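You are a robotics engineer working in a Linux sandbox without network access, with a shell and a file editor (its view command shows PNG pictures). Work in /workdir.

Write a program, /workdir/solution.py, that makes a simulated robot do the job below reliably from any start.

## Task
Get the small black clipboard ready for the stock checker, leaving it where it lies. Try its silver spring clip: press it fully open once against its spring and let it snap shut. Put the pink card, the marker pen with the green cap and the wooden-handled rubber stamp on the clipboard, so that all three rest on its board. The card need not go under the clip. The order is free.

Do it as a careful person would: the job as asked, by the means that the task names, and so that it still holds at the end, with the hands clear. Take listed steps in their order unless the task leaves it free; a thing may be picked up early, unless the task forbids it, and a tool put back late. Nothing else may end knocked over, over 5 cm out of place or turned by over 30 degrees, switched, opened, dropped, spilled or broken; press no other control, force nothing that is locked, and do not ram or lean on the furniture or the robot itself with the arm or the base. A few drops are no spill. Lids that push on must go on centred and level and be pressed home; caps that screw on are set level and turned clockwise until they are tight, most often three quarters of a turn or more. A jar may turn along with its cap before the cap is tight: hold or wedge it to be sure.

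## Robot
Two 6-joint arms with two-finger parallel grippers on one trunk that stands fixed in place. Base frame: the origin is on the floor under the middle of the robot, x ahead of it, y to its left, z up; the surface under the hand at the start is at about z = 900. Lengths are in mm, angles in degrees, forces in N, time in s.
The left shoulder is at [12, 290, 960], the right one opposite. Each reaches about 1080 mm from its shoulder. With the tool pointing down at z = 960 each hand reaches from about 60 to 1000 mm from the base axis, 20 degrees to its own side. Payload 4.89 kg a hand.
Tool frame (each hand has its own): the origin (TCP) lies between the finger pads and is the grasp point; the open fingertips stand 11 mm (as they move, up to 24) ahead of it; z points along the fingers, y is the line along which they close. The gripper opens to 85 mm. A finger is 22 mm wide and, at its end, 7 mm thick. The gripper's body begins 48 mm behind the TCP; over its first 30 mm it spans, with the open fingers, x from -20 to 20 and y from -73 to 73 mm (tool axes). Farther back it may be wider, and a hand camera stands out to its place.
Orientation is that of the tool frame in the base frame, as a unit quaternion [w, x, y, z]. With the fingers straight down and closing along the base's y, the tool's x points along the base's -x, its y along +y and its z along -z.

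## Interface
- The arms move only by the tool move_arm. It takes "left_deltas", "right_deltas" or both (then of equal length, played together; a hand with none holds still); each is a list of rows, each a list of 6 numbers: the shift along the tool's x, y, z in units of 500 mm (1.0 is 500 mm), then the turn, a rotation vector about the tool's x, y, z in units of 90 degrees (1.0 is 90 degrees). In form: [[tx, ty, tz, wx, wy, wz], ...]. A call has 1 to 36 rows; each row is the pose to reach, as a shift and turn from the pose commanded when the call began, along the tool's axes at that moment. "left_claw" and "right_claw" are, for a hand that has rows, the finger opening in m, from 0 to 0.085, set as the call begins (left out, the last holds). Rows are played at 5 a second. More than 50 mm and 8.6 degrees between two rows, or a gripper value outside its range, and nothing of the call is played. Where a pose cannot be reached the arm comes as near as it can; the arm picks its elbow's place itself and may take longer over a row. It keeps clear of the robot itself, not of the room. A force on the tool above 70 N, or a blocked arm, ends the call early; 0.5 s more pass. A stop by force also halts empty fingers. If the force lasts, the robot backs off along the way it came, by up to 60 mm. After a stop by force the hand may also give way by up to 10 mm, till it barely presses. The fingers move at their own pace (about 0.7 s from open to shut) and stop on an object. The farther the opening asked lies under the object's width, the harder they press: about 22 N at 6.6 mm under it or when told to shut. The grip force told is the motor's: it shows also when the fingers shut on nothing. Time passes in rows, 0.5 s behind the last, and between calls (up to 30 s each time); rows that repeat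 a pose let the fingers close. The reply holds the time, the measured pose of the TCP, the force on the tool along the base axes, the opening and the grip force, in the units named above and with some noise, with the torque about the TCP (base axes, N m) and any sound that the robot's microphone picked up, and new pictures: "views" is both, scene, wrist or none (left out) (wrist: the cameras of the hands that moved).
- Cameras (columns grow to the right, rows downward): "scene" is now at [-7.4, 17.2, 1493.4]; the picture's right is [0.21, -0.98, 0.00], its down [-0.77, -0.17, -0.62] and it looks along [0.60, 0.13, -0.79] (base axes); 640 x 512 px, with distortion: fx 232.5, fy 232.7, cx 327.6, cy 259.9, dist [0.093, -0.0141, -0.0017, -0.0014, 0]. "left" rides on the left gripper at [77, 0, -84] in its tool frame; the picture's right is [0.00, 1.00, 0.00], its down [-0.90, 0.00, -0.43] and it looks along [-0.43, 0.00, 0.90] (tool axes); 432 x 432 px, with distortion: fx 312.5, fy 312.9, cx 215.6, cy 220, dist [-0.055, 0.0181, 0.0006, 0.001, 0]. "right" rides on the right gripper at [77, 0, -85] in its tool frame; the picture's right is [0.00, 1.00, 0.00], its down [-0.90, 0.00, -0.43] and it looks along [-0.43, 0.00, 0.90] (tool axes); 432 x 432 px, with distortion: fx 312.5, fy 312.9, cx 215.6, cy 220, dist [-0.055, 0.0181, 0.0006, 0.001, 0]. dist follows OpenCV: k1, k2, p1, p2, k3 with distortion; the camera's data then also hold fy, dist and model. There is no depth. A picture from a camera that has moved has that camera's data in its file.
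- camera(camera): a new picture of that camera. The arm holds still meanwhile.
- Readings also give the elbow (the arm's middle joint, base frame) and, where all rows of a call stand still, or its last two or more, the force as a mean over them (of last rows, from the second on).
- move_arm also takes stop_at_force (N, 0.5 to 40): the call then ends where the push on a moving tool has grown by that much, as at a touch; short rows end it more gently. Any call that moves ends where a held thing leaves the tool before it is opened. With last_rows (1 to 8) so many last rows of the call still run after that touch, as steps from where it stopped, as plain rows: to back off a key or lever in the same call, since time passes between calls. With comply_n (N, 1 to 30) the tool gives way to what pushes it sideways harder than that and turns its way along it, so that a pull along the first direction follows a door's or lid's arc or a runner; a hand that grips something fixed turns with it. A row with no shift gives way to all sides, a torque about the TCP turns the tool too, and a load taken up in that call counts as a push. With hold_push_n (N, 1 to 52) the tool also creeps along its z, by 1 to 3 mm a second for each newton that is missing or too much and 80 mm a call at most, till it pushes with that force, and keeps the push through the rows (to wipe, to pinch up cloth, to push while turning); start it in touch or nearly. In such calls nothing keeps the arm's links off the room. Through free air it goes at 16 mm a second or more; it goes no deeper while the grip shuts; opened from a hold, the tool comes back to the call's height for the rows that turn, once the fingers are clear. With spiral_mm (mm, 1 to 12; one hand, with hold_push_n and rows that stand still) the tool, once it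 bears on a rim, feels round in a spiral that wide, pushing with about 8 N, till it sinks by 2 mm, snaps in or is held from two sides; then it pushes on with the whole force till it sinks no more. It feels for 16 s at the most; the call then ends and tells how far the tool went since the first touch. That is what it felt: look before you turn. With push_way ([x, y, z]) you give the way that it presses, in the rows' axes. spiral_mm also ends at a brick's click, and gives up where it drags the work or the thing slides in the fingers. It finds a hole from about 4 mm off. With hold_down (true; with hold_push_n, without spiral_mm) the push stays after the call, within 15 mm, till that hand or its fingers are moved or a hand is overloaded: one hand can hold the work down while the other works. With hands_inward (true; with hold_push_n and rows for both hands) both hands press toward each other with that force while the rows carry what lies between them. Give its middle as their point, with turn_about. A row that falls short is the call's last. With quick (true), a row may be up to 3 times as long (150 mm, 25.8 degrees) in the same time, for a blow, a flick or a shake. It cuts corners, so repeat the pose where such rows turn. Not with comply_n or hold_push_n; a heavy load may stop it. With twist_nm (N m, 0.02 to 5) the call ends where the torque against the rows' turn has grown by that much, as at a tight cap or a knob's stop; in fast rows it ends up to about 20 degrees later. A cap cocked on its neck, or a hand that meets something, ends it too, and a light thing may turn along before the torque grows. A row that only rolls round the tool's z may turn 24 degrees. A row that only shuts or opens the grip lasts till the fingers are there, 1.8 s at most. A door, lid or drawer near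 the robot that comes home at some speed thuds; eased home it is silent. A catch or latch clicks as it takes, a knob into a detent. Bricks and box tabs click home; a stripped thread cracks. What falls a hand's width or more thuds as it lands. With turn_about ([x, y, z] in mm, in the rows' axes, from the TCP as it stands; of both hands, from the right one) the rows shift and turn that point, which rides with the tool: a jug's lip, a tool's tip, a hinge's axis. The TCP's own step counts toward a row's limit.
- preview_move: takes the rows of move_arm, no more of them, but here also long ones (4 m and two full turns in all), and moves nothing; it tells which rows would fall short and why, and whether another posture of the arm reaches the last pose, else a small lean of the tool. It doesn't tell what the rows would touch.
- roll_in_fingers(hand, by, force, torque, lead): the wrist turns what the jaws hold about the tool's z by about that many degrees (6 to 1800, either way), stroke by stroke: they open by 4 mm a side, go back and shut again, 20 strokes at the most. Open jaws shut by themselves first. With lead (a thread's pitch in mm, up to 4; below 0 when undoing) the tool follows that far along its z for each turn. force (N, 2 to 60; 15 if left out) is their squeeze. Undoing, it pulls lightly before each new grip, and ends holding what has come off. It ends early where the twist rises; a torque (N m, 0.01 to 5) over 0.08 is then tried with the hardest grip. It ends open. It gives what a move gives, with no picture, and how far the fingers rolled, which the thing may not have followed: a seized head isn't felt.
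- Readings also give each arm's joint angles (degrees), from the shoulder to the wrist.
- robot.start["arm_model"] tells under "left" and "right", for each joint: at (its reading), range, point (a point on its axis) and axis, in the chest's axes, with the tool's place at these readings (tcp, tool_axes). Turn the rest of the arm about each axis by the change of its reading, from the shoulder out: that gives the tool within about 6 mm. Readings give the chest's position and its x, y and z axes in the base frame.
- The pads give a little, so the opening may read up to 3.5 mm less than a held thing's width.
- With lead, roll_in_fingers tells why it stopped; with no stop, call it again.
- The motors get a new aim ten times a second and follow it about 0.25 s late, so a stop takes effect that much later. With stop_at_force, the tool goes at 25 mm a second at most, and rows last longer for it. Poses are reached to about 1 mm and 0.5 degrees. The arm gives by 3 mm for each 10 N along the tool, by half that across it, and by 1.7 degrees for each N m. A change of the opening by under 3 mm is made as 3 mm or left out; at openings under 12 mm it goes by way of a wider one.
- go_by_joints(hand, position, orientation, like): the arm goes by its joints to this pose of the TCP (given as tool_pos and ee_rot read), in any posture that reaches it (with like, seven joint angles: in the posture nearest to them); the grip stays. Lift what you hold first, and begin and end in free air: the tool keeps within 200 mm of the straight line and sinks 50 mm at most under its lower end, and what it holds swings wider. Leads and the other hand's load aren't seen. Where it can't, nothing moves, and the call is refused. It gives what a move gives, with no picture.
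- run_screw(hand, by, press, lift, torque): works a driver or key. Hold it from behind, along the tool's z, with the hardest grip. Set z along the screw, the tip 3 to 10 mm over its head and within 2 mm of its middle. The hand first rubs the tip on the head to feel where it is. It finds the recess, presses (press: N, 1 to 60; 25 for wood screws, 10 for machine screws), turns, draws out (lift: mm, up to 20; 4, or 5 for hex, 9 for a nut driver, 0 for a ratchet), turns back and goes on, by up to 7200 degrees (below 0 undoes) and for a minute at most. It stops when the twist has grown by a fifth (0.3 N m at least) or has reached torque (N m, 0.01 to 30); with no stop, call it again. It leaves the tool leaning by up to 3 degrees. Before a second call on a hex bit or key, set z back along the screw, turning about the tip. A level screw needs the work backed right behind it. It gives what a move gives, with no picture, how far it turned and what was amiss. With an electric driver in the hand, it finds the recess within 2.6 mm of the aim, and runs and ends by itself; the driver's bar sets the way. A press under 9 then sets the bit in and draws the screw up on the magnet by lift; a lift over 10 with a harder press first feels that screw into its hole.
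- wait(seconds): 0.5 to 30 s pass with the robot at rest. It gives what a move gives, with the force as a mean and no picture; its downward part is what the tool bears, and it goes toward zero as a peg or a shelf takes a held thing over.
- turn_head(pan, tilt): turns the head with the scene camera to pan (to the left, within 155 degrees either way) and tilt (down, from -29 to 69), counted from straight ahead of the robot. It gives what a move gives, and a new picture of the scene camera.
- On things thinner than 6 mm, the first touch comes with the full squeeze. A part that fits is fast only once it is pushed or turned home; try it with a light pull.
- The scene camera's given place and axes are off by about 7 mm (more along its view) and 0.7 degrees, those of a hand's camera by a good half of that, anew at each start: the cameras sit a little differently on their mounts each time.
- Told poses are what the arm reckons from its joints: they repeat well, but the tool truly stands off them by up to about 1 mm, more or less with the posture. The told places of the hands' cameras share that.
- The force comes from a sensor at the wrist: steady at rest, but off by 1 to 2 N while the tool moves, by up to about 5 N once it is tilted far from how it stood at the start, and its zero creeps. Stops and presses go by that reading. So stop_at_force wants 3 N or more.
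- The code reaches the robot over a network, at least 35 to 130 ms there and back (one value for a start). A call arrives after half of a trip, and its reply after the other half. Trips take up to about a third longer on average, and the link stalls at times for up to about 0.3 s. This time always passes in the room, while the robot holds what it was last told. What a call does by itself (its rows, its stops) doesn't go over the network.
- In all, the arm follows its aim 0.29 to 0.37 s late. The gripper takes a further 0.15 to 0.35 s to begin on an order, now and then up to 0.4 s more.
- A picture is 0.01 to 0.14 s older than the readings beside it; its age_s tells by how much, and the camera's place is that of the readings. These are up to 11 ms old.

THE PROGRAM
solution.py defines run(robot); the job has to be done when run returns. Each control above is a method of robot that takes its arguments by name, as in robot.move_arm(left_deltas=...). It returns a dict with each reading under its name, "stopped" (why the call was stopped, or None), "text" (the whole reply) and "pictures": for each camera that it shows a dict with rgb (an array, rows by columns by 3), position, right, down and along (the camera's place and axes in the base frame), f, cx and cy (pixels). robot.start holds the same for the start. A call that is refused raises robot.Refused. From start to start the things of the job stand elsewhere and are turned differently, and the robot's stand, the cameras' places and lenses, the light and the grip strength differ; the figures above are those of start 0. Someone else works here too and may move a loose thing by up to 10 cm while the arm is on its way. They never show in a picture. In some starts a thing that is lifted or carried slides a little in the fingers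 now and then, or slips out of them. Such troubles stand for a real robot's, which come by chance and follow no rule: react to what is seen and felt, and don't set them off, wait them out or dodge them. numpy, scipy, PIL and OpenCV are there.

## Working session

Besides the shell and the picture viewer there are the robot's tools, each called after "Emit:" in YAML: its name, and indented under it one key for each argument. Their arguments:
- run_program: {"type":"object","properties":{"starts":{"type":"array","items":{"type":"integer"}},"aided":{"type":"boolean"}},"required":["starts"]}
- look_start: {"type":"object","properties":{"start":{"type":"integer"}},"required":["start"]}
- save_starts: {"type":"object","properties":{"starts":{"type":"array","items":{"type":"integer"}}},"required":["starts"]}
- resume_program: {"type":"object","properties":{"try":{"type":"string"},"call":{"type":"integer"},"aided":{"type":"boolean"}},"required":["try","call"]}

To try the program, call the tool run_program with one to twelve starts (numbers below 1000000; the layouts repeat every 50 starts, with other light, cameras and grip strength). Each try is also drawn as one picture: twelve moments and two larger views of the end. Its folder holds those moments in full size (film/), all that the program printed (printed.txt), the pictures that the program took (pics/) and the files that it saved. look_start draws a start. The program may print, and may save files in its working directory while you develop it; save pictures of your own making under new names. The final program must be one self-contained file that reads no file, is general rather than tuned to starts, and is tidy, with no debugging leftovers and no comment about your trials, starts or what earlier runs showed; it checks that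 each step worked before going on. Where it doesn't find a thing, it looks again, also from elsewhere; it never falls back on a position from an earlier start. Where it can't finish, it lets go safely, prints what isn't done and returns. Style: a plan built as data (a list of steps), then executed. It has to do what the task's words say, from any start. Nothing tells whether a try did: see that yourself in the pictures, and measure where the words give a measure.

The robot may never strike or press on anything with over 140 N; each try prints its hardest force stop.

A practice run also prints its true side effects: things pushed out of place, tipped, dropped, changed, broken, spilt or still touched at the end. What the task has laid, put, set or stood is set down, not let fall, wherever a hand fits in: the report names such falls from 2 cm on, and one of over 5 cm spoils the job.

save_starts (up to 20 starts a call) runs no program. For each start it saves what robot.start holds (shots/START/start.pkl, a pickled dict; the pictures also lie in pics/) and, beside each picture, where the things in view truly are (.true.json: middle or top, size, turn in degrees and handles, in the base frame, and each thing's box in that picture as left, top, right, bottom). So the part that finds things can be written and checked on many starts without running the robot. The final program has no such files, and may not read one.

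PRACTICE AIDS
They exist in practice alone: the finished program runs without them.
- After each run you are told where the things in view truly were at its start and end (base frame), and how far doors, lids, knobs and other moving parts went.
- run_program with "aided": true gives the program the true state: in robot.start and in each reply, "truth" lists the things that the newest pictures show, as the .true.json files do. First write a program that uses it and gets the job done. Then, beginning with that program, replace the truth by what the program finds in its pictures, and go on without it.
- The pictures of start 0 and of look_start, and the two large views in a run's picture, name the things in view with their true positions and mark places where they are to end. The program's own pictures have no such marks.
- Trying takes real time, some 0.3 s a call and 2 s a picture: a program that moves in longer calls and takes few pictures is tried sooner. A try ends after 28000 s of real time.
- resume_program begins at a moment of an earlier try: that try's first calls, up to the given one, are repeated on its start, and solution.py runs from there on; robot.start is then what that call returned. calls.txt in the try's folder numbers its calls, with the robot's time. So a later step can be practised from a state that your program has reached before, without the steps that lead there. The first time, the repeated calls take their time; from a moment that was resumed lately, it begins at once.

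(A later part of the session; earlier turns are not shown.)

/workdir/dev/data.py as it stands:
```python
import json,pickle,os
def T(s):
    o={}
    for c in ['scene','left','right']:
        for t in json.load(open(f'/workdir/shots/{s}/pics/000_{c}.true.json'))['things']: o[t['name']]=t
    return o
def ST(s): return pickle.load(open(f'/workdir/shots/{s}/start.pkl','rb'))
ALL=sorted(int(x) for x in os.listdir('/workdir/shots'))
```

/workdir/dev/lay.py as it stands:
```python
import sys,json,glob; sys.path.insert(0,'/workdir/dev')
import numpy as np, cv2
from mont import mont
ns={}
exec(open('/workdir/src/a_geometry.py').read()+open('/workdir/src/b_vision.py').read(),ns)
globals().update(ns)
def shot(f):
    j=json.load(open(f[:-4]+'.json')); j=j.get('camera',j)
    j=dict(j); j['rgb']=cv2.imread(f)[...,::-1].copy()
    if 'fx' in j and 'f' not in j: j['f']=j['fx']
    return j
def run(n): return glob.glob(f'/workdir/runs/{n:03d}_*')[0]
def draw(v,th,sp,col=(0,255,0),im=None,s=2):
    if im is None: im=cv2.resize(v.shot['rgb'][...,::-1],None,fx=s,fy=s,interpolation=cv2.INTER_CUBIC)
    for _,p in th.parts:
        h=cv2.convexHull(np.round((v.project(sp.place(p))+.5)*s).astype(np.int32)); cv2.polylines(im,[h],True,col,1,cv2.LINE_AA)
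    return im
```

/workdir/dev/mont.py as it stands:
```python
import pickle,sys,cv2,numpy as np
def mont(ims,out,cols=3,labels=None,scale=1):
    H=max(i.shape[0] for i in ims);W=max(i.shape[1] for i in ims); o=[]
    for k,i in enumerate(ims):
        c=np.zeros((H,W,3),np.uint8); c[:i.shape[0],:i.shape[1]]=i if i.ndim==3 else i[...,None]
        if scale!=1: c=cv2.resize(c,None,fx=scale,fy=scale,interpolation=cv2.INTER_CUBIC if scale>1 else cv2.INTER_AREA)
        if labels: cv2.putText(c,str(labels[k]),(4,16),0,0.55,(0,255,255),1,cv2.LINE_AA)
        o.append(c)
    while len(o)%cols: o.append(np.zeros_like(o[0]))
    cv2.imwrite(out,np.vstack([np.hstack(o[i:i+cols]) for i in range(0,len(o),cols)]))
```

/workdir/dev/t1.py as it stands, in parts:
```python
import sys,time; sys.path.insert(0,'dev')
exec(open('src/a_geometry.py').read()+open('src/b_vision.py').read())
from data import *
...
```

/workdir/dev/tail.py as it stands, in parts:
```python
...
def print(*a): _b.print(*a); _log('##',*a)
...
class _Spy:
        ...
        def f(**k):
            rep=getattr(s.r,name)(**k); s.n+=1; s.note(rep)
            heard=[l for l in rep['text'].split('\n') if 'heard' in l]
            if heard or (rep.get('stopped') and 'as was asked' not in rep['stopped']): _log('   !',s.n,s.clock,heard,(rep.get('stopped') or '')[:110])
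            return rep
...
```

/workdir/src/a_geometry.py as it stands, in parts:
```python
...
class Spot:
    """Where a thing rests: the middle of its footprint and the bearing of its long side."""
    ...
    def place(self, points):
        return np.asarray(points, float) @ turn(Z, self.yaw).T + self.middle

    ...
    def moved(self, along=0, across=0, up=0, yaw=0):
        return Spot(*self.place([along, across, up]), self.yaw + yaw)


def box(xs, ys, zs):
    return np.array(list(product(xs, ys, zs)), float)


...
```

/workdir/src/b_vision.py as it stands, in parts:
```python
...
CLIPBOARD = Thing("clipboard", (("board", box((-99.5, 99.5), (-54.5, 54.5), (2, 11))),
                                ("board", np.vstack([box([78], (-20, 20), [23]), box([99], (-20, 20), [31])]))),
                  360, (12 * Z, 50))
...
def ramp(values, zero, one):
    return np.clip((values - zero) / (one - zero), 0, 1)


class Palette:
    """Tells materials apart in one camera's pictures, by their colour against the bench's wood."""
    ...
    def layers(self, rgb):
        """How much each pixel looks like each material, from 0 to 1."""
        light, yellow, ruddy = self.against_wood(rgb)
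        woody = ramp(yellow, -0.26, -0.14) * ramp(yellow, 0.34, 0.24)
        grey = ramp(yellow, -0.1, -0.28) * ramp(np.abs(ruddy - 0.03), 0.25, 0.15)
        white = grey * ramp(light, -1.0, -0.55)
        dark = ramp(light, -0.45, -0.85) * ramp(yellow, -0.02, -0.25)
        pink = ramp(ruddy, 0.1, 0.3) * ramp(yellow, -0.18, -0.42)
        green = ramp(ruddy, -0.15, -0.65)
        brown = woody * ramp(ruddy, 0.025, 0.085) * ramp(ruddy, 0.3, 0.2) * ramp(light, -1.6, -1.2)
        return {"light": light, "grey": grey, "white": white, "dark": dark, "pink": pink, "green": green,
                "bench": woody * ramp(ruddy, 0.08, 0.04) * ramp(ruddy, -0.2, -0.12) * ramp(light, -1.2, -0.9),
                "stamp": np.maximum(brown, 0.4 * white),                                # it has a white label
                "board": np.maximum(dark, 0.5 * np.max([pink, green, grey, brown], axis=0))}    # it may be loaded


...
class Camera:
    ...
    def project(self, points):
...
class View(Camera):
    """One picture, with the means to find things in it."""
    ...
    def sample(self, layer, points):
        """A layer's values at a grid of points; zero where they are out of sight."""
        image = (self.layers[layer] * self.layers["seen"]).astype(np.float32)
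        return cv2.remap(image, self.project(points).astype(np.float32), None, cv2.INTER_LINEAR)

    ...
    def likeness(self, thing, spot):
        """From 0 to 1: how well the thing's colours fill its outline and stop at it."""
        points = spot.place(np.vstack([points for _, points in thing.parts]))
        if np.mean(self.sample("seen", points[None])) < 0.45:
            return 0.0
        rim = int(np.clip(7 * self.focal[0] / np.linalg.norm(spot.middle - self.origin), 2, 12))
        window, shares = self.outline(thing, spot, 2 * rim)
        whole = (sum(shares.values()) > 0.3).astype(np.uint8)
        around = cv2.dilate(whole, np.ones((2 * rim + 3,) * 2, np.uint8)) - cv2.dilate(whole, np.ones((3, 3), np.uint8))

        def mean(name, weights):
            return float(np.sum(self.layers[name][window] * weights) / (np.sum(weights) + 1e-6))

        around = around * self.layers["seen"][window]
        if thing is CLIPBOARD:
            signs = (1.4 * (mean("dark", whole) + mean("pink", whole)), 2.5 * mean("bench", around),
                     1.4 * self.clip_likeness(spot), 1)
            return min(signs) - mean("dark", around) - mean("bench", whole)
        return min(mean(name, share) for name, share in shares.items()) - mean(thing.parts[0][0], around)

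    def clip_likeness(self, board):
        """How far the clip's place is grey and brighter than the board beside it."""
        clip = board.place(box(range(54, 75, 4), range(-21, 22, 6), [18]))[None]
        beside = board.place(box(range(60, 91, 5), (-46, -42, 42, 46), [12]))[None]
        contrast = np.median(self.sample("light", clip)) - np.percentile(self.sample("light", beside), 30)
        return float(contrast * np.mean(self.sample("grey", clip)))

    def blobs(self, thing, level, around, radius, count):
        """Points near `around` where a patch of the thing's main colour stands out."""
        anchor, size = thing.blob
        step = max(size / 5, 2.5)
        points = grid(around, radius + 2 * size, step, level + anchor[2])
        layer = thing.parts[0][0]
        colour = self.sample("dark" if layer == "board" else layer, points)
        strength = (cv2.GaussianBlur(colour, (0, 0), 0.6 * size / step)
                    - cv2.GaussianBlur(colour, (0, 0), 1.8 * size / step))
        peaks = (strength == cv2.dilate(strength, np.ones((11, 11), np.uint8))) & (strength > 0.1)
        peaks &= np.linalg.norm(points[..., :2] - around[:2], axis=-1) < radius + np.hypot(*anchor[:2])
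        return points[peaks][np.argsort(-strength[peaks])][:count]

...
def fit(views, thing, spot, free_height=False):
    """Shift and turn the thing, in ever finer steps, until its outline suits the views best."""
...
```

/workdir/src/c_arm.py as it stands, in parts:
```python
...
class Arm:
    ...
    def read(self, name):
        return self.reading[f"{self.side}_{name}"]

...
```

```bash
cd /workdir; ls -d runs/* | tail -4; cat runs/*_start24/log.txt
```

```text
runs/016_start11
runs/016_start13
runs/016_start20
runs/016_start24
0 0.0 find the bench's edge
   edge (479.0,-150.5,900.0,-1.0)
   edge (491.0,-150.6,900.0,-0.5)
5 9.4 learn the left camera
   11 measure marker (686.0,270.7,900.0,90.2) [0.86, 0.77] err(6.0,1.0,0.0,0.2)
   calib [-0.2, -5.76, -4.22, 0.25, -0.21, 0.02, -0.02, 7.36, 0.03] n 26 max res 3.8
21 32.6 learn the right camera
   27 measure card (629.3,-162.8,900.0,84.8) [0.95, 0.91] err(-2.7,-2.8,0.0,0.8)
   calib [1.19, 4.72, 2.14, 0.14, 0.15, 0.0, 4.28, -2.89, -0.33] n 26 max res 1.8
37 55.8 find the clipboard
   43 measure clipboard (836.2,-223.9,900.0,-12.2) [0.97, 0.97] err(1.2,1.1,0.0,-0.2)
43 67.5 try the clip
   47 measure clipboard (836.3,-224.1,900.0,-12.2) [0.97, 0.98] err(1.3,0.9,0.0,-0.2)
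   49 confirm clipboard d [-2.5 -3.2] 1.5 0.85 err(-1.2,-2.3,0.0,1.2)
     50 grip 0 [ 931.6 -245.8 1035.6] 0.0 30.4
     press 16 [ 934.  -245.1  948.6] [3.5, -1.1, 15.1]
   ! 54 85.5 ['heard: thud'] 
     press 3 [ 934.2 -245.   946.4] [2.2, -0.4, 16.0]
     press 3 [ 934.1 -245.   946. ] [1.2, -0.3, 19.7]
     press 3 [ 934.  -245.   945.9] [0.6, -0.3, 24.7]
57 89.6 lay the card on the board
   62 measure clipboard (835.1,-223.8,900.0,-12.2) [0.97, 0.97] err(1.1,1.2,0.0,-0.2)
   66 measure card (632.4,-158.7,900.0,84.2) [0.96, 0.95] err(0.4,1.3,0.0,0.2)
   free [ 571.  -146.1  900. ] [ 571.  -146.1  900. ]
   70 confirm card d [0.1 0.7] 0.2 0.97 err(0.4,2.0,0.0,0.5)
     press 7 [ 631.9 -158.4  923.5] [-1.8, -0.2, 14.6]
   81 measure card (588.0,-152.4,900.0,51.8) [0.96, 0.95] err(0.0,1.6,0.0,0.8)
   83 confirm card d [0.6 0.8] -0.5 0.97 err(0.6,2.4,0.0,0.2)
     press 7 [ 588.  -152.7  923.5] [-1.7, -0.2, 14.7]
   93 measure card (582.4,-149.4,900.0,46.2) [0.96, 0.95] err(0.4,1.6,0.0,0.2)
   95 confirm card d [0.6 0.4] 0.2 0.97 err(1.0,2.0,0.0,0.5)
     press 7 [ 582.4 -149.2  923.5] [-2.7, -1.6, 15.0]
   105 measure card (580.7,-148.0,900.0,43.8) [0.96, 0.96] err(0.7,1.0,0.0,-0.2)
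   107 confirm card d [-0.2  0.5] 0.0 0.97 err(0.6,1.5,0.0,-0.2)
     press 7 [ 580.7 -147.9  923.4] [-2.0, -2.1, 14.4]
   117 measure card (579.0,-147.3,900.0,42.0) [0.96, 0.96] err(1.0,0.7,0.0,0.0)
   119 confirm card d [0.1 1. ] 0.2 0.97 err(1.1,1.8,0.0,0.2)
     press 7 [ 579.4 -147.4  923.4] [-1.7, -0.7, 15.1]
   129 measure card (577.4,-146.1,900.0,40.5) [0.96, 0.95] err(0.4,0.9,0.0,0.5)
   131 confirm card d [0.2 0.6] 0.0 0.97 err(0.6,1.4,0.0,0.5)
     press 7 [ 577.1 -146.1  923.4] [-2.3, -1.2, 14.9]
   141 measure card (576.4,-145.1,900.0,39.0) [0.96, 0.96] err(0.4,0.9,0.0,0.0)
   143 confirm card d [0.5 0.6] 0.0 0.97 err(0.9,1.4,0.0,0.0)
     press 7 [ 576.6 -145.3  923.4] [-1.8, 0.3, 14.3]
   153 measure card (576.6,-144.9,900.0,37.5) [0.96, 0.95] err(0.6,1.1,0.0,-0.5)
   155 confirm card d [-0.   0.9] 0.2 0.97 err(0.5,2.0,0.0,-0.2)
     press 7 [ 576.3 -145.   923.3] [-1.9, -1.3, 15.1]
   165 measure card (576.1,-144.5,900.0,36.5) [0.96, 0.95] err(0.1,1.5,0.0,0.5)
## lay the card on the board: the card would not come to the bench's edge
   170 measure clipboard (835.1,-224.2,900.0,-12.2) [0.97, 0.98] err(1.1,0.8,0.0,-0.2)
   174 measure card (576.5,-144.5,900.0,36.2) [0.96, 0.96] err(0.5,1.5,0.0,0.2)
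   free [ 571.  -146.5  900. ] [ 571.  -146.5  900. ]
   178 confirm card d [-0.4  0.6] 0.2 0.97 err(0.0,2.1,0.0,0.5)
     press 7 [ 576.8 -144.5  923.4] [-1.0, 0.8, 14.8]
   ! 183 332.2 [] stopped in row 4 (right hand): the held thing left the tool; the commanded pose is now the measured one
   189 measure card (576.3,-145.1,900.0,34.8) [0.96, 0.96] err(1.3,0.9,0.0,-0.2)
   191 confirm card d [-0.   0.9] 0.2 0.97 err(1.2,1.9,0.0,0.0)
     press 7 [ 576.4 -144.8  923.5] [-2.5, -1.3, 15.6]
   201 measure card (576.1,-144.6,900.0,33.5) [0.96, 0.96] err(1.1,1.4,0.0,-0.5)
   203 confirm card d [0.2 0.6] 0.2 0.97 err(1.3,2.0,0.0,-0.2)
     press 7 [ 576.3 -144.6  923.5] [-2.0, -1.1, 15.2]
   213 measure card (575.4,-144.8,900.0,32.2) [0.96, 0.95] err(0.4,1.2,0.0,0.2)
   215 confirm card d [0.2 0.6] 0.5 0.97 err(0.6,1.8,0.0,0.8)
     press 7 [ 575.9 -144.4  923.6] [-2.4, -0.2, 14.8]
   ! 220 402.1 [] stopped in row 4 (right hand): the held thing left the tool; the commanded pose is now the measured one
   226 measure card (575.2,-145.9,900.0,31.2) [0.96, 0.96] err(1.2,1.1,0.0,0.2)
   228 confirm card d [0.2 0.7] 0.0 0.97 err(1.4,1.8,0.0,0.2)
     press 7 [ 575.2 -145.7  923.4] [-2.4, -0.8, 14.9]
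   238 measure card (575.3,-145.2,900.0,29.8) [0.96, 0.96] err(1.3,1.8,0.0,-0.2)
   240 confirm card d [0.2 0.2] 0.2 0.97 err(1.5,2.0,0.0,0.0)
     press 7 [ 575.8 -145.4  923.4] [-2.4, -0.6, 14.7]
   ! 245 448.1 [] stopped in row 4 (right hand): the held thing left the tool; the commanded pose is now the measured one
   251 measure card (574.7,-145.1,900.0,28.8) [0.96, 0.95] err(0.7,0.9,0.0,-0.2)
   253 confirm card d [0.5 0.6] 0.0 0.97 err(1.2,1.5,0.0,-0.2)
     press 7 [ 574.8 -144.7  923.3] [-2.1, -0.9, 14.9]
   263 measure card (575.2,-144.9,900.0,27.5) [0.96, 0.96] err(1.2,1.1,0.0,-0.5)
   265 confirm card d [-0.   0.7] 0.5 0.97 err(1.1,1.8,0.0,0.0)
     press 7 [ 575.9 -144.8  923.5] [-1.7, -1.4, 15.9]
   ! 270 493.8 [] stopped in row 4 (right hand): the held thing left the tool; the commanded pose is now the measured one
   276 measure card (574.8,-144.7,900.0,26.2) [0.96, 0.96] err(0.8,1.3,0.0,0.2)
## lay the card on the board: the card would not come to the bench's edge
   281 measure clipboard (835.2,-224.3,900.0,-12.2) [0.97, 0.98] err(1.2,0.7,0.0,-0.2)
   285 measure card (574.6,-144.5,900.0,26.2) [0.96, 0.95] err(0.6,1.5,0.0,0.2)
   free [ 571.  -146.6  900. ] [ 571.  -146.6  900. ]
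   289 confirm card d [0.2 0.7] 0.5 0.97 err(0.8,2.2,0.0,0.8)
     press 7 [ 575.6 -144.2  923.2] [-2.1, 0.1, 15.6]
   ! 294 531.8 [] stopped in row 4 (right hand): the held thing left the tool; the commanded pose is now the measured one
   300 measure card (574.3,-145.0,900.0,25.5) [0.96, 0.95] err(1.3,1.0,0.0,0.5)
   302 confirm card d [0.1 1. ] 0.2 0.97 err(1.3,2.1,0.0,0.8)
     press 7 [ 574.  -144.9  923.5] [-2.0, 0.0, 15.2]
   ! 307 554.5 [] stopped in row 4 (right hand): the held thing left the tool; the commanded pose is now the measured one
   313 measure card (573.8,-145.4,900.0,24.0) [0.96, 0.95] err(0.8,0.6,0.0,0.0)
   315 confirm card d [0.2 0.7] 0.5 0.97 err(1.0,1.4,0.0,0.5)
     press 7 [ 594.2 -136.3  923.3] [-2.7, -0.7, 13.7]
   ! 320 578.9 [] stopped in row 3 (right hand): the held thing left the tool; the commanded pose is now the measured one
   326 measure card (515.9,-146.8,900.0,3.2) [0.98, 0.96] err(-0.1,0.2,0.0,0.2)
     331 grip 0 [ 452.8 -150.5  901.3] 2.4 33.2
     335 grip 18 [ 729.9 -219.7  961.6] 18.0 0.0
   343 measure card (782.5,-229.7,912.0,-12.0) [0.99, 0.98] err(1.5,1.3,0.0,0.0)
343 635.2 bring the stamp over
   349 measure stamp (1015.3,356.3,900.0,0.0) [0.6, 0.7] err(-1.7,0.3,0.0,0.0)
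   free [ 589.7 -296.8  900. ] [ 589.7 -296.8  900. ]
   lane aside 0
   355 confirm stamp d [1. 0.] 1.0 0.73 err(-0.7,0.3,0.0,1.0)
## bring the stamp over: the fingers met something on the way to the stamp
   362 measure stamp (1015.1,356.0,900.0,-0.8) [0.65, 0.69] err(-1.9,-0.0,0.0,-0.8)
   free [ 589.7 -296.8  900. ] [ 589.7 -296.8  900. ]
   lane aside 0
   368 confirm stamp d [1.  0.3] 0.5 0.71 err(-0.9,0.3,0.0,-0.2)
   370 confirm stamp d [0.  0.2] 1.2 0.66 err(-0.9,0.5,0.0,1.0)
     371 grip 0 [1015.2  355.9  963. ] 31.3 39.3
     376 grip 43 [ 588.9 -295.5  962.9] 42.8 0.0
   383 measure stamp (593.5,-292.2,900.0,-49.2) [0.87, 0.68] err(0.5,0.8,0.0,-0.2)
383 725.8 put the marker on the board
   388 measure marker (679.0,269.9,900.0,90.2) [0.9, 0.86] err(-1.0,0.1,0.0,0.2)
   clutter 0 0.0
   clutter 20 0.0
   clutter -20 0.0
   clutter 45 0.0
   clutter -45 0.0
   free [ 591.1 -141.8  900. ] [ 591.1 -141.8  900. ]
   lane aside 0
   392 confirm marker d [-0.  2.] 0.0 0.85 err(-1.0,2.1,0.0,0.2)
   394 confirm marker d [-0.  3.] 0.0 0.73 err(-1.0,5.1,0.0,0.2)
     395 grip 0 [679.2 271.5 927.8] 16.8 38.8
     399 grip 28 [ 591.6 -142.1  927.5] 28.1 0.1
   406 measure marker (592.6,-141.4,900.0,-46.8) [0.85, 0.88] err(0.6,-0.7,0.0,-0.3)
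   clutter 40 0.0
   410 measure clipboard (833.4,-224.3,900.0,-12.5) [0.96, 0.97] err(-0.6,0.7,0.0,-0.5)
   412 confirm marker d [1.3 0.8] 0.0 0.9 err(1.9,0.1,0.0,-0.3)
   414 confirm marker d [ 0.4 -0. ] 0.0 0.87 err(2.2,0.1,0.0,-0.3)
     415 grip 0 [ 620.8 -169.5  927.3] 16.8 38.7
     419 grip 28 [ 853.  -193.3  943.5] 27.5 0.1
   425 measure marker (814.2,-186.6,912.0,-12.8) [0.88, 0.76] err(1.3,0.8,0.0,-0.2)
425 817.1 put the stamp on the board
   429 measure stamp (593.5,-292.3,900.0,-49.0) [0.88, 0.69] err(0.5,0.7,0.0,0.0)
   433 measure clipboard (832.7,-224.1,900.0,-12.2) [0.96, 0.98] err(-1.3,0.9,0.0,-0.2)
   435 confirm stamp d [1.2 0.3] -0.8 0.86 err(1.7,1.0,0.0,-0.8)
   437 confirm stamp d [0.2 0.5] 1.8 0.77 err(1.9,1.5,0.0,1.0)
     438 grip 0 [ 594.7 -292.1  964.5] 31.3 38.8
     442 grip 43 [ 860.1 -247.8  976.7] 42.8 0.0
   448 measure stamp (861.1,-246.6,912.0,78.2) [0.84, 0.76] err(1.1,1.4,0.0,-0.8)
448 862.7 check the board
   452 measure clipboard (832.4,-224.9,900.0,-12.2) [0.8, 0.99] err(-1.6,0.1,0.0,-0.2)
   452 measure card (782.8,-229.4,912.0,-11.5) [0.95, 0.98] err(1.8,1.6,0.0,0.5)
   452 measure marker (814.7,-186.7,912.0,-12.8) [0.81, 0.71] err(1.8,0.7,0.0,-0.2)
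   452 measure stamp (860.6,-246.7,912.0,78.5) [0.85, 0.73] err(0.6,1.3,0.0,-0.5)
## The clipboard is ready.
end 453 872.3 cpu 13
```

```bash
cd /workdir; sed -n '/lay the card/,$p' runs/016_start13/log.txt | grep -v clutter; echo; sed -n '/try the clip/,$p' runs/016_start11/log.txt | grep -v clutter | cut -c1-130; tail -32 runs/016_start20/log.txt | head -24; for s in 13 11 20; do ls runs/016_start$s/pics/*right.png | tail -2; done
```

```text
57 83.4 lay the card on the board
   62 measure clipboard (784.8,-275.1,900.0,-12.2) [0.96, 0.97] err(0.8,-0.1,0.0,-0.2)
   66 measure card (497.5,-298.9,900.0,83.0) [0.95, 0.93] err(-0.5,0.1,0.0,0.0)
   free [ 527.6 -197.5  900. ] [ 527.6 -197.5  900. ]
   70 confirm card d [ 36.5 -45.9] -1.0 0.95 err(-3.0,1.2,0.0,0.0)
## lay the card on the board: the card is no longer where it was
   76 measure clipboard (784.5,-275.3,900.0,-12.0) [0.97, 0.97] err(0.5,-0.3,0.0,0.0)
   82 measure card (536.5,-345.9,900.0,82.5) [0.95, 0.94] err(-0.5,0.1,0.0,0.5)
   free [ 527.6 -198.1  900. ] [ 527.6 -198.1  900. ]
   86 confirm card d [-0.3  1.3] 0.0 0.96 err(-0.8,1.4,0.0,0.5)
     press 7 [ 537.9 -345.7  922.3] [-0.1, 0.8, 14.2]
   ! 92 137.9 [] stopped in row 3 (right hand): the held thing left the tool; the commanded pose is now the measured one
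   98 measure card (516.9,-198.8,900.0,16.5) [0.95, 0.94] err(-0.1,0.2,0.0,0.5)
   100 confirm card d [-0.9  1.3] 0.0 0.96 err(-1.0,1.5,0.0,0.5)
     press 7 [ 538.9 -192.4  922.6] [-0.4, 1.4, 14.3]
   ! 105 162.3 [] stopped in row 4 (right hand): the held thing left the tool; the commanded pose is now the measured one
   111 measure card (472.3,-200.2,900.0,3.2) [0.97, 0.95] err(-0.7,-0.2,0.0,0.2)
     116 grip 0 [ 408.3 -203.6  902. ] 2.4 22.0
     120 grip 18 [ 679.  -270.8  961.6] 17.9 0.0
   128 measure card (733.5,-281.7,912.0,-11.8) [0.98, 0.98] err(0.5,0.3,0.0,0.2)
128 215.9 bring the stamp over
   134 measure stamp (692.4,127.9,900.0,-64.8) [0.86, 0.79] err(-1.6,-1.1,0.0,-1.8)
   free [ 546.3 -348.2  900. ] [ 546.3 -348.2  900. ]
   lane aside 0
   140 confirm stamp d [0.9 0.7] 0.5 0.87 err(-0.7,-0.4,0.0,-1.2)
   142 confirm stamp d [0.1 0.3] 0.2 0.85 err(-0.6,-0.1,0.0,-1.0)
     143 grip 0 [692.6 128.5 963.9] 31.2 28.1
     147 grip 43 [ 546.3 -347.8  964.3] 43.2 0.0
   154 measure stamp (545.3,-347.5,900.0,81.8) [0.9, 0.82] err(-1.7,0.5,0.0,0.8)
154 271.5 put the marker on the board
   159 measure marker (627.6,220.3,900.0,90.0) [0.87, 0.83] err(-2.4,0.6,0.0,0.0)
   free [ 547.6 -193.2  900. ] [ 547.6 -193.2  900. ]
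   lane aside 0
   163 confirm marker d [0.5 2. ] 0.0 0.84 err(-1.9,2.6,0.0,0.0)
   165 confirm marker d [-0.5  1.5] 0.0 0.74 err(-2.4,4.1,0.0,0.0)
     166 grip 0 [627.6 222.  927.4] 16.8 27.8
     170 grip 29 [ 548.3 -193.2  927.3] 28.5 0.1
   177 measure marker (546.9,-193.9,900.0,-51.2) [0.84, 0.87] err(-0.6,-2.6,0.0,0.4)
   181 measure clipboard (781.4,-274.7,900.0,-12.2) [0.96, 0.97] err(-2.6,0.3,0.0,-0.2)
   183 confirm marker d [1.6 2. ] 0.0 0.88 err(1.0,-0.6,0.0,0.4)
   185 confirm marker d [0.4 0.7] 0.0 0.85 err(1.5,0.0,0.0,0.4)
     186 grip 0 [ 573.5 -223.2  927.6] 16.8 27.6
     190 grip 28 [ 801.2 -245.   938.6] 28.0 0.1
   196 measure marker (762.1,-234.6,912.0,-12.0) [0.88, 0.74] err(0.2,-1.0,0.0,-0.5)
196 358.6 put the stamp on the board
   200 measure stamp (545.7,-347.3,900.0,81.5) [0.83, 0.87] err(-1.3,0.7,0.0,0.5)
   204 measure clipboard (781.1,-274.8,900.0,-12.0) [0.96, 0.97] err(-2.9,0.2,0.0,0.0)
   206 confirm stamp d [ 0.3 -1.8] -0.2 0.92 err(-1.0,-1.1,0.0,0.2)
   208 confirm stamp d [-0.7 -0.9] 1.0 0.94 err(-1.7,-2.0,0.0,1.2)
     209 grip 0 [ 546.  -349.2  964.8] 31.2 28.2
     213 grip 43 [ 808.5 -298.8  976.9] 43.2 0.0
   219 measure stamp (809.0,-298.2,912.0,72.2) [0.83, 0.71] err(-1.0,0.8,0.0,0.2)
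219 399.6 check the board
   223 measure clipboard (781.1,-275.0,900.0,-12.2) [0.64, 0.97] err(-2.9,-0.0,0.0,-0.2)
   223 measure card (732.3,-280.2,912.0,-12.2) [0.91, 0.85] err(-0.7,0.8,2.0,0.8)
   223 measure marker (762.1,-234.6,912.0,-11.5) [0.85, 0.77] err(0.2,-1.0,0.0,0.0)
   223 measure stamp (809.9,-298.4,912.0,72.2) [0.8, 0.6] err(-0.1,0.6,0.0,0.2)
## The clipboard is ready.
end 224 408.0 cpu 8

43 63.8 try the clip
   47 measure clipboard (834.7,-225.3,900.0,-12.2) [0.94, 0.94] err(-0.3,-0.3,0.0,-0.2)
   49 confirm clipboard d [-4.   7.5] -2.0 0.87 err(-4.3,7.2,0.0,-2.2)
## try the clip: the clipboard is no longer where it was
   55 measure clipboard (834.8,-225.3,900.0,-12.2) [0.95, 0.94] err(-0.2,-0.3,0.0,-0.2)
   57 confirm clipboard d [-3.7  7.6] -2.0 0.86 err(-3.9,7.3,0.0,-2.2)
## try the clip: the clipboard is no longer where it was
   63 measure clipboard (834.7,-225.4,900.0,-12.5) [0.94, 0.94] err(-0.3,-0.4,0.0,-0.5)
   65 confirm clipboard d [-4.4  7.8] -2.0 0.85 err(-4.7,7.4,0.0,-2.5)
## try the clip: the clipboard is no longer where it was
67 92.2 lay the card on the board
   71 measure clipboard (834.9,-225.2,900.0,-12.2) [0.95, 0.95] err(-0.1,-0.2,0.0,-0.2)
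   75 measure card (579.1,-373.2,900.0,-88.5) [0.91, 0.9] err(-2.9,-1.2,0.0,0.5)
   free [ 573.  -147.5  900. ] [ 573.  -147.5  900. ]
   79 confirm card d [-0.  -1.3] -0.2 0.92 err(-2.9,-2.4,0.0,0.2)
     press 7 [ 579.1 -372.9  922.9] [-1.3, 0.9, 15.0]
   ! 84 125.8 [] stopped in row 14 (right hand): the held thing left the tool; the commanded pose is now the measured one
   93 measure card (613.0,-197.4,900.0,-40.8) [0.9, 0.91] err(-2.0,-1.4,0.0,-0.8)
   95 confirm card d [0.3 1.1] -0.2 0.91 err(-1.7,-0.3,0.0,-1.0)
     press 7 [ 613.5 -197.3  921.9] [0.3, -0.2, 13.6]
   ! 100 157.1 [] stopped in row 4 (right hand): the held thing left the tool; the commanded pose is now the measured one
   106 measure card (587.5,-158.8,900.0,-23.5) [0.9, 0.9] err(-1.5,-0.8,0.0,-0.5)
   108 confirm card d [ 1.  -0.3] 0.0 0.9 err(-0.4,-1.2,0.0,-0.5)
     press 7 [ 607.9 -167.3  922.8] [1.0, -0.8, 14.0]
   118 measure card (518.5,-146.8,900.0,-4.8) [0.92, 0.91] err(-2.5,-1.8,0.0,0.2)
     123 grip 0 [ 455.8 -141.5  901.4] 2.3 16.1
     127 grip 18 [ 729.4 -220.3  961.7] 18.1 0.0
   135 measure card (783.4,-231.7,912.0,-12.2) [0.95, 0.93] err(-1.6,-0.7,0.0,-0.2)
135 234.0 bring the stamp over
   141 measure stamp (896.9,438.9,900.0,52.0) [0.79, 0.66] err(0.9,-0.1,0.0,1.0)
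   free [ 591.7 -297.7  900. ] [ 591.7 -297.7  900. ]
   lane aside 0
   147 confirm stamp d [ 1.2 -0.2] -1.5 0.67 err(2.1,-0.3,0.0,-0.5)
   149 confirm stamp d [-0.4  0.3] -0.8 0.68 err(1.7,-0.0,0.0,-1.2)
     150 grip 0 [897.5 438.8 964.5] 31.3 21.9
     155 grip 43 [ 591.8 -297.4  964.4] 43.7 0.0
   162 measure stamp (587.5,-296.5,900.0,-3.2) [0.73, 0.76] err(-3.5,-0.5,0.0,-1.2)
162 298.3 put the marker on the board
   167 measure marker (679.8,270.2,900.0,90.5) [0.87, 0.81] err(-0.2,0.5,0.0,0.5)
   free [ 593.1 -142.7  900. ] [ 593.1 -142.7  900. ]
   lane aside 0
   171 confirm marker d [0.5 1.8] 0.0 0.85 err(0.3,2.2,0.0,0.5)
   173 confirm marker d [-0.3  2.5] 0.0 0.77 err(0.0,4.7,0.0,0.5)
     174 grip 0 [680.1 272.1 927.7] 16.8 21.5
     178 grip 29 [ 593.3 -142.9  927.7] 28.3 0.1
   185 measure marker (589.2,-146.0,900.0,-46.5) [0.82, 0.86] err(-1.8,-5.3,0.0,0.0)
   189 measure clipboard (825.4,-224.3,900.0,-12.5) [0.97, 0.95] err(-9.6,0.7,0.0,-0.5)
   191 confirm marker d [1.5 2.8] -0.2 0.86 err(-0.2,-2.5,0.0,-0.2)
   193 confirm marker d [0.  0.4] 0.2 0.8 err(-0.2,-2.2,0.0,0.0)
     194 grip 0 [ 618.3 -172.5  928. ] 16.8 22.2
     198 grip 29 [ 845.6 -193.7  939.8] 28.8 0.0
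   204 measure marker (804.4,-187.4,912.0,-13.2) [0.82, 0.77] err(-0.5,-2.2,0.0,0.5)
204 387.3 put the stamp on the board
   208 measure stamp (587.7,-296.5,900.0,-3.8) [0.68, 0.76] err(-3.3,-0.5,0.0,-1.8)
   212 measure clipboard (825.3,-224.8,900.0,-12.8) [0.97, 0.95] err(-9.7,0.2,0.0,-0.8)
   214 confirm stamp d [-1.6  1.1] 2.0 0.71 err(-5.0,0.6,0.0,0.2)
   216 confirm stamp d [ 0.2 -0.6] -0.8 0.72 err(-4.7,-0.0,0.0,-0.5)
     217 grip 0 [ 586.5 -295.9  964.8] 31.3 21.5
     221 grip 43 [ 852.8 -249.   978.2] 43.7 0.0
   227 measure stamp (853.2,-246.8,912.0,73.0) [0.77, 0.69] err(-3.8,-0.8,0.0,-4.0)
227 428.2 check the board
   231 measure clipboard (826.1,-225.5,900.0,-12.2) [0.84, 0.96] err(-8.9,-0.5,0.0,-0.2)
   231 measure card (784.1,-231.1,912.0,-11.8) [0.93, 0.91] err(-0.9,-0.1,1.0,0.2)
   231 measure marker (804.8,-188.0,912.0,-13.2) [0.8, 0.77] err(-0.1,-3.6,0.0,-0.5)
   231 measure stamp (852.1,-246.1,912.0,76.5) [0.75, 0.67] err(-4.9,-0.1,0.0,-0.5)
## Not done: the clip has not been tried
end 232 437.4 cpu 9
     376 grip 0 [580.6 321.9 926.9] 17.1 29.8
     380 grip 28 [491.9 -97.7 928.5] 27.9 0.1
   387 measure marker (492.0,-94.6,900.0,-50.8) [0.87, 0.9] err(-0.3,-0.2,0.0,-1.2)
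   clutter 40 0.02
   391 measure clipboard (731.9,-174.8,900.0,-12.2) [0.97, 0.97] err(-2.1,0.2,0.0,-0.2)
   393 confirm marker d [ 0.9 -1.5] 0.8 0.94 err(0.7,-1.7,0.0,-0.5)
   395 confirm marker d [ 0.8 -0.9] -0.2 0.96 err(1.5,-2.6,0.0,-0.7)
     396 grip 0 [ 519.1 -126.2  927.3] 16.7 29.7
     400 grip 29 [ 751.5 -145.8  939. ] 28.5 0.0
   406 measure marker (710.9,-136.7,912.0,-11.5) [0.94, 0.82] err(-0.0,0.7,0.0,1.3)
406 699.2 put the stamp on the board
   410 measure stamp (494.5,-253.4,906.5,-5.2) [0.9, 0.7] err(-1.5,-0.4,6.5,-0.2)
   414 measure clipboard (732.1,-174.7,900.0,-12.2) [0.97, 0.97] err(-1.9,0.3,0.0,-0.2)
   416 confirm stamp d [0.4 0.8] 0.8 0.89 err(-1.1,0.4,6.5,0.5)
   418 confirm stamp d [0.  0.3] 0.0 0.74 err(-1.1,0.8,6.5,0.5)
     419 grip 0 [ 494.8 -252.9  970.7] 31.3 29.1
   ! 421 723.1 [] stopped in row 7 (right hand): the held thing left the tool; the commanded pose is now the measured one
## put the stamp on the board: it slipped out of the fingers
   ! 423 725.2 [] stopped in row 3 (right hand): the held thing left the tool; the commanded pose is now the measured one
   428 measure stamp (484.6,-255.0,905.8,6.2) [0.93, 0.78] err(-1.4,-0.0,5.8,-0.8)
   432 measure clipboard (732.3,-174.8,900.0,-12.2) [0.99, 0.99] err(-1.7,0.2,0.0,-0.2)
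   434 confirm stamp d [0.7 0.6] 0.8 0.91 err(-0.7,0.6,5.8,0.0)
   436 confirm stamp d [0. 0.] 0.2 0.82 err(-0.7,0.6,5.8,0.2)
     437 grip 0 [ 485.6 -254.4  969.7] 31.3 29.5
runs/016_start13/pics/259_right.png
runs/016_start13/pics/261_right.png
runs/016_start11/pics/268_right.png
runs/016_start11/pics/270_right.png
runs/016_start20/pics/592_right.png
runs/016_start20/pics/594_right.png
```

```bash
cd /workdir; cat > dev/last.py <<'E'
import sys,glob; sys.path.insert(0,'/workdir/dev')
from mont import *
n=int(sys.argv[1]); k=int(sys.argv[2]); sc=float(sys.argv[3]); ds=[f'/workdir/runs/{n:03d}_start{s}' for s in sys.argv[4:]] or sorted(glob.glob(f'/workdir/runs/{n:03d}_*'))
fs=[]
for d in ds: fs+=sorted(glob.glob(d+'/pics/*right.png'))[-k:]
mont([cv2.imread(f) for f in fs],'/workdir/view/a.png',int(1300/(432*sc)),[f.split('/')[-3][9:]+':'+f.split('/')[-1][:3] for f in fs],sc)
E
python3 dev/last.py 16 2 1 13 11 24
```

```text
(no output)
```

View /workdir/view/a.png

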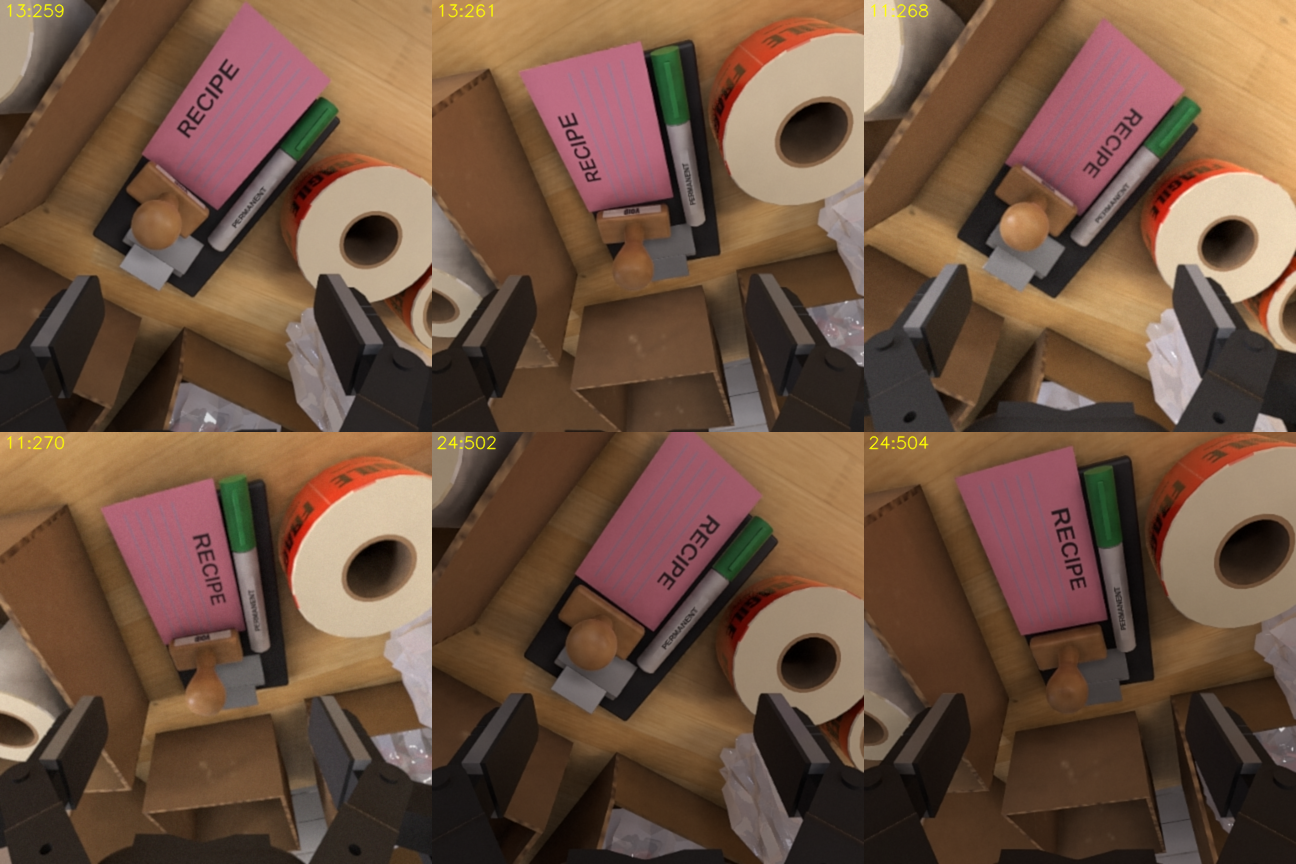

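```bash
cd /workdir; grep -n "measure clipboard" runs/016_start20/log.txt | tail -4; python3 - <<'E'
p='src/b_vision.py'; s=open(p).read()
s=s.replace('''        dark = ramp(light, -0.45, -0.85) * ramp(yellow, -0.02, -0.25)
        pink = ramp(ruddy, 0.1, 0.3) * ramp(yellow, -0.18, -0.42)
        green = ramp(ruddy, -0.15, -0.65)
''','''        pink = ramp(ruddy, 0.1, 0.3) * ramp(yellow, -0.18, -0.42)
        green = ramp(ruddy, -0.15, -0.65)
        dark = ramp(light, -0.45, -0.85) * ramp(yellow, -0.02, -0.25) * ramp(np.abs(ruddy), 0.35, 0.2)
''')
a=s.index('    def clip_likeness'); b=s.index('    def blobs')
s=s[:a]+'''    def clip_likeness(self, board):
        """How far the clip's place, where nothing hides it, is grey and brighter than the board beside it."""
        clip = board.place(box(range(54, 75, 4), range(-25, 26, 5), [18]))[None]
        beside = board.place(box(range(60, 91, 5), (-46, -42, 42, 46), [12]))[None]
        grey = self.sample("grey", clip)
        contrast = ramp(self.sample("light", clip) - np.percentile(self.sample("light", beside), 30), 0.2, 0.8)
        return float(np.sum(contrast * grey) / max(np.sum(grey), 0.3 * grey.size))

'''+s[b:]
s=s.replace("1.4 * self.clip_likeness(spot), 1)","self.clip_likeness(spot))")
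open(p,'w').write(s)
E
cat > dev/rv.py <<'E'
import sys,re; sys.path.insert(0,'/workdir/dev')
from lay import *
def views(n,s):
    d=f'/workdir/runs/{n:03d}_start{s}'; log=open(d+'/log.txt').read()
    c=[np.array(eval(m))[:6] for m in re.findall(r'calib (\[.*?\])',log)]
    m={'left':c[0],'right':c[-1]}; P={'left':Palette(),'right':Palette()}; V={}
    for f in sorted(glob.glob(d+'/pics/*t.png'))[2:]:
        k,cam=f.split('/')[-1][:-4].split('_'); v=View(shot(f),P[cam],m[cam]); v.cam=cam; V[k]=v
    return V
def g(v,k): return cv2.cvtColor((np.clip(v.layers[k],0,1)*255).astype(np.uint8),cv2.COLOR_GRAY2BGR)
E
python3 - <<'E'
import sys; sys.path.insert(0,'/workdir/dev')
from rv import *
for s,B in ((11,Spot(835,-225,900,-12)),(13,Spot(784,-275,900,-12)),(20,Spot(734,-175,900,-12))):
    V=views(16,s); ks=[k for k,v in V.items() if v.cam=='right' and np.linalg.norm(v.project(B.middle)-[216,155])<25 and v.origin[2]>1100]
    for a,b in zip(ks[::2],ks[1::2]):
        sp=fit([V[a],V[b]],CLIPBOARD,B); print(s,a,b,np.round([sp.x-B.x,sp.y-B.y,sp.yaw+12],1),[round(V[k].likeness(CLIPBOARD,sp),2) for k in (a,b)],[round(V[k].clip_likeness(sp.moved(yaw=180)),2) for k in (a,b)])
E
python3 dev/t1.py right scene | grep -A1 clipboard
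```

```text
106:   329 measure clipboard (731.9,-174.6,900.0,-12.2) [0.98, 0.98] err(-2.1,0.4,0.0,-0.2)
134:   391 measure clipboard (731.9,-174.8,900.0,-12.2) [0.97, 0.97] err(-2.1,0.2,0.0,-0.2)
142:   414 measure clipboard (732.1,-174.7,900.0,-12.2) [0.97, 0.97] err(-1.9,0.3,0.0,-0.2)
150:   432 measure clipboard (732.3,-174.8,900.0,-12.2) [0.99, 0.99] err(-1.7,0.2,0.0,-0.2)
11 049 052 [ 0.  -1.  -0.2] [0.95, 0.95] [0.0, 0.0]
11 054 057 [-0.6 -0.4 -0.5] [0.94, 0.94] [0.0, 0.0]
11 064 066 [-0.3 -0.3 -0.2] [0.95, 0.94] [0.0, 0.0]
11 073 076 [-0.1 -0.5 -0.5] [0.94, 0.94] [0.0, 0.0]
11 083 085 [-0.1 -0.3 -0.2] [0.95, 0.94] [0.0, 0.0]
11 222 266 [-10.7   0.1  -0.5] [0.97, 0.92] [0.0, 0.0]
13 049 052 [ 2.  -0.4  0. ] [0.97, 0.97] [0.0, 0.0]
13 054 057 [ 1.7 -0.6  0. ] [0.97, 0.97] [0.0, 0.0]
13 073 075 [ 0.7 -0.1  0. ] [0.97, 0.97] [0.0, 0.0]
13 090 092 [ 0.5 -0.1 -0.2] [0.97, 0.97] [0.0, 0.0]
13 213 240 [-2.5  0.  -0.2] [0.96, 0.97] [0.0, 0.0]
20 050 053 [-1.  -0.  -0.2] [0.97, 0.98] [0.0, 0.0]
20 055 058 [-1.2  0.3  0. ] [0.98, 0.98] [0.0, 0.0]
20 074 209 [-2.1 -0.1  0. ] [0.98, 0.98] [0.0, 0.0]
20 212 336 [-2.   0.4  0. ] [0.99, 0.99] [0.0, 0.0]
20 347 349 [-1.8  0.1 -0.2] [0.98, 0.98] [0.0, 0.0]
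20 361 363 [-2.   0.4 -0.2] [0.98, 0.98] [0.0, 0.0]
20 376 441 [-2.   0.2 -0.2] [0.98, 0.97] [0.0, 0.0]
20 443 465 [-2.   0.2  0. ] [0.97, 0.97] [0.0, 0.0]
20 467 484 [-2.   0.4  0. ] [0.97, 0.99] [0.0, 0.0]
20 504 525 [-2.1 -0.1  0. ] [0.94, 0.93] [0.0, 0.0]
20 556 586 [-2.1 -0.1  0. ] [0.94, 0.93] [0.0, 0.0]
('right', 'clipboard') n 25 miss [] t 0.17 worst false [(0.38, 8, 433, -503), (0.28, 66, 376, -289), (0.26, 9, 763, -424), (0.23, 4, 710, -434)]
    mean [ 0.95 -0.44  1.07 -0.25] sd [0.04 4.34 3.23 0.48] maxabs [9.42 8.   1.25] low q [(0.86, 8), (0.88, 57), (0.88, 54), (0.88, 2), (0.95, 52)]
--
('scene', 'clipboard') n 48 miss [1, 53] t 0.44 worst false [(0.96, 53, 871, -232), (0.1, 23, 396, 220), (0.07, 54, 759, -490), (0.07, 52, 732, -466)]
    mean [ 0.88  5.64 -1.46 -0.31] sd [ 0.18 11.56  9.02  1.81] maxabs [33.49 21.73 10.  ] low q [(0.15, 12), (0.21, 21), (0.33, 61), (0.53, 26), (0.76, 22)]
```

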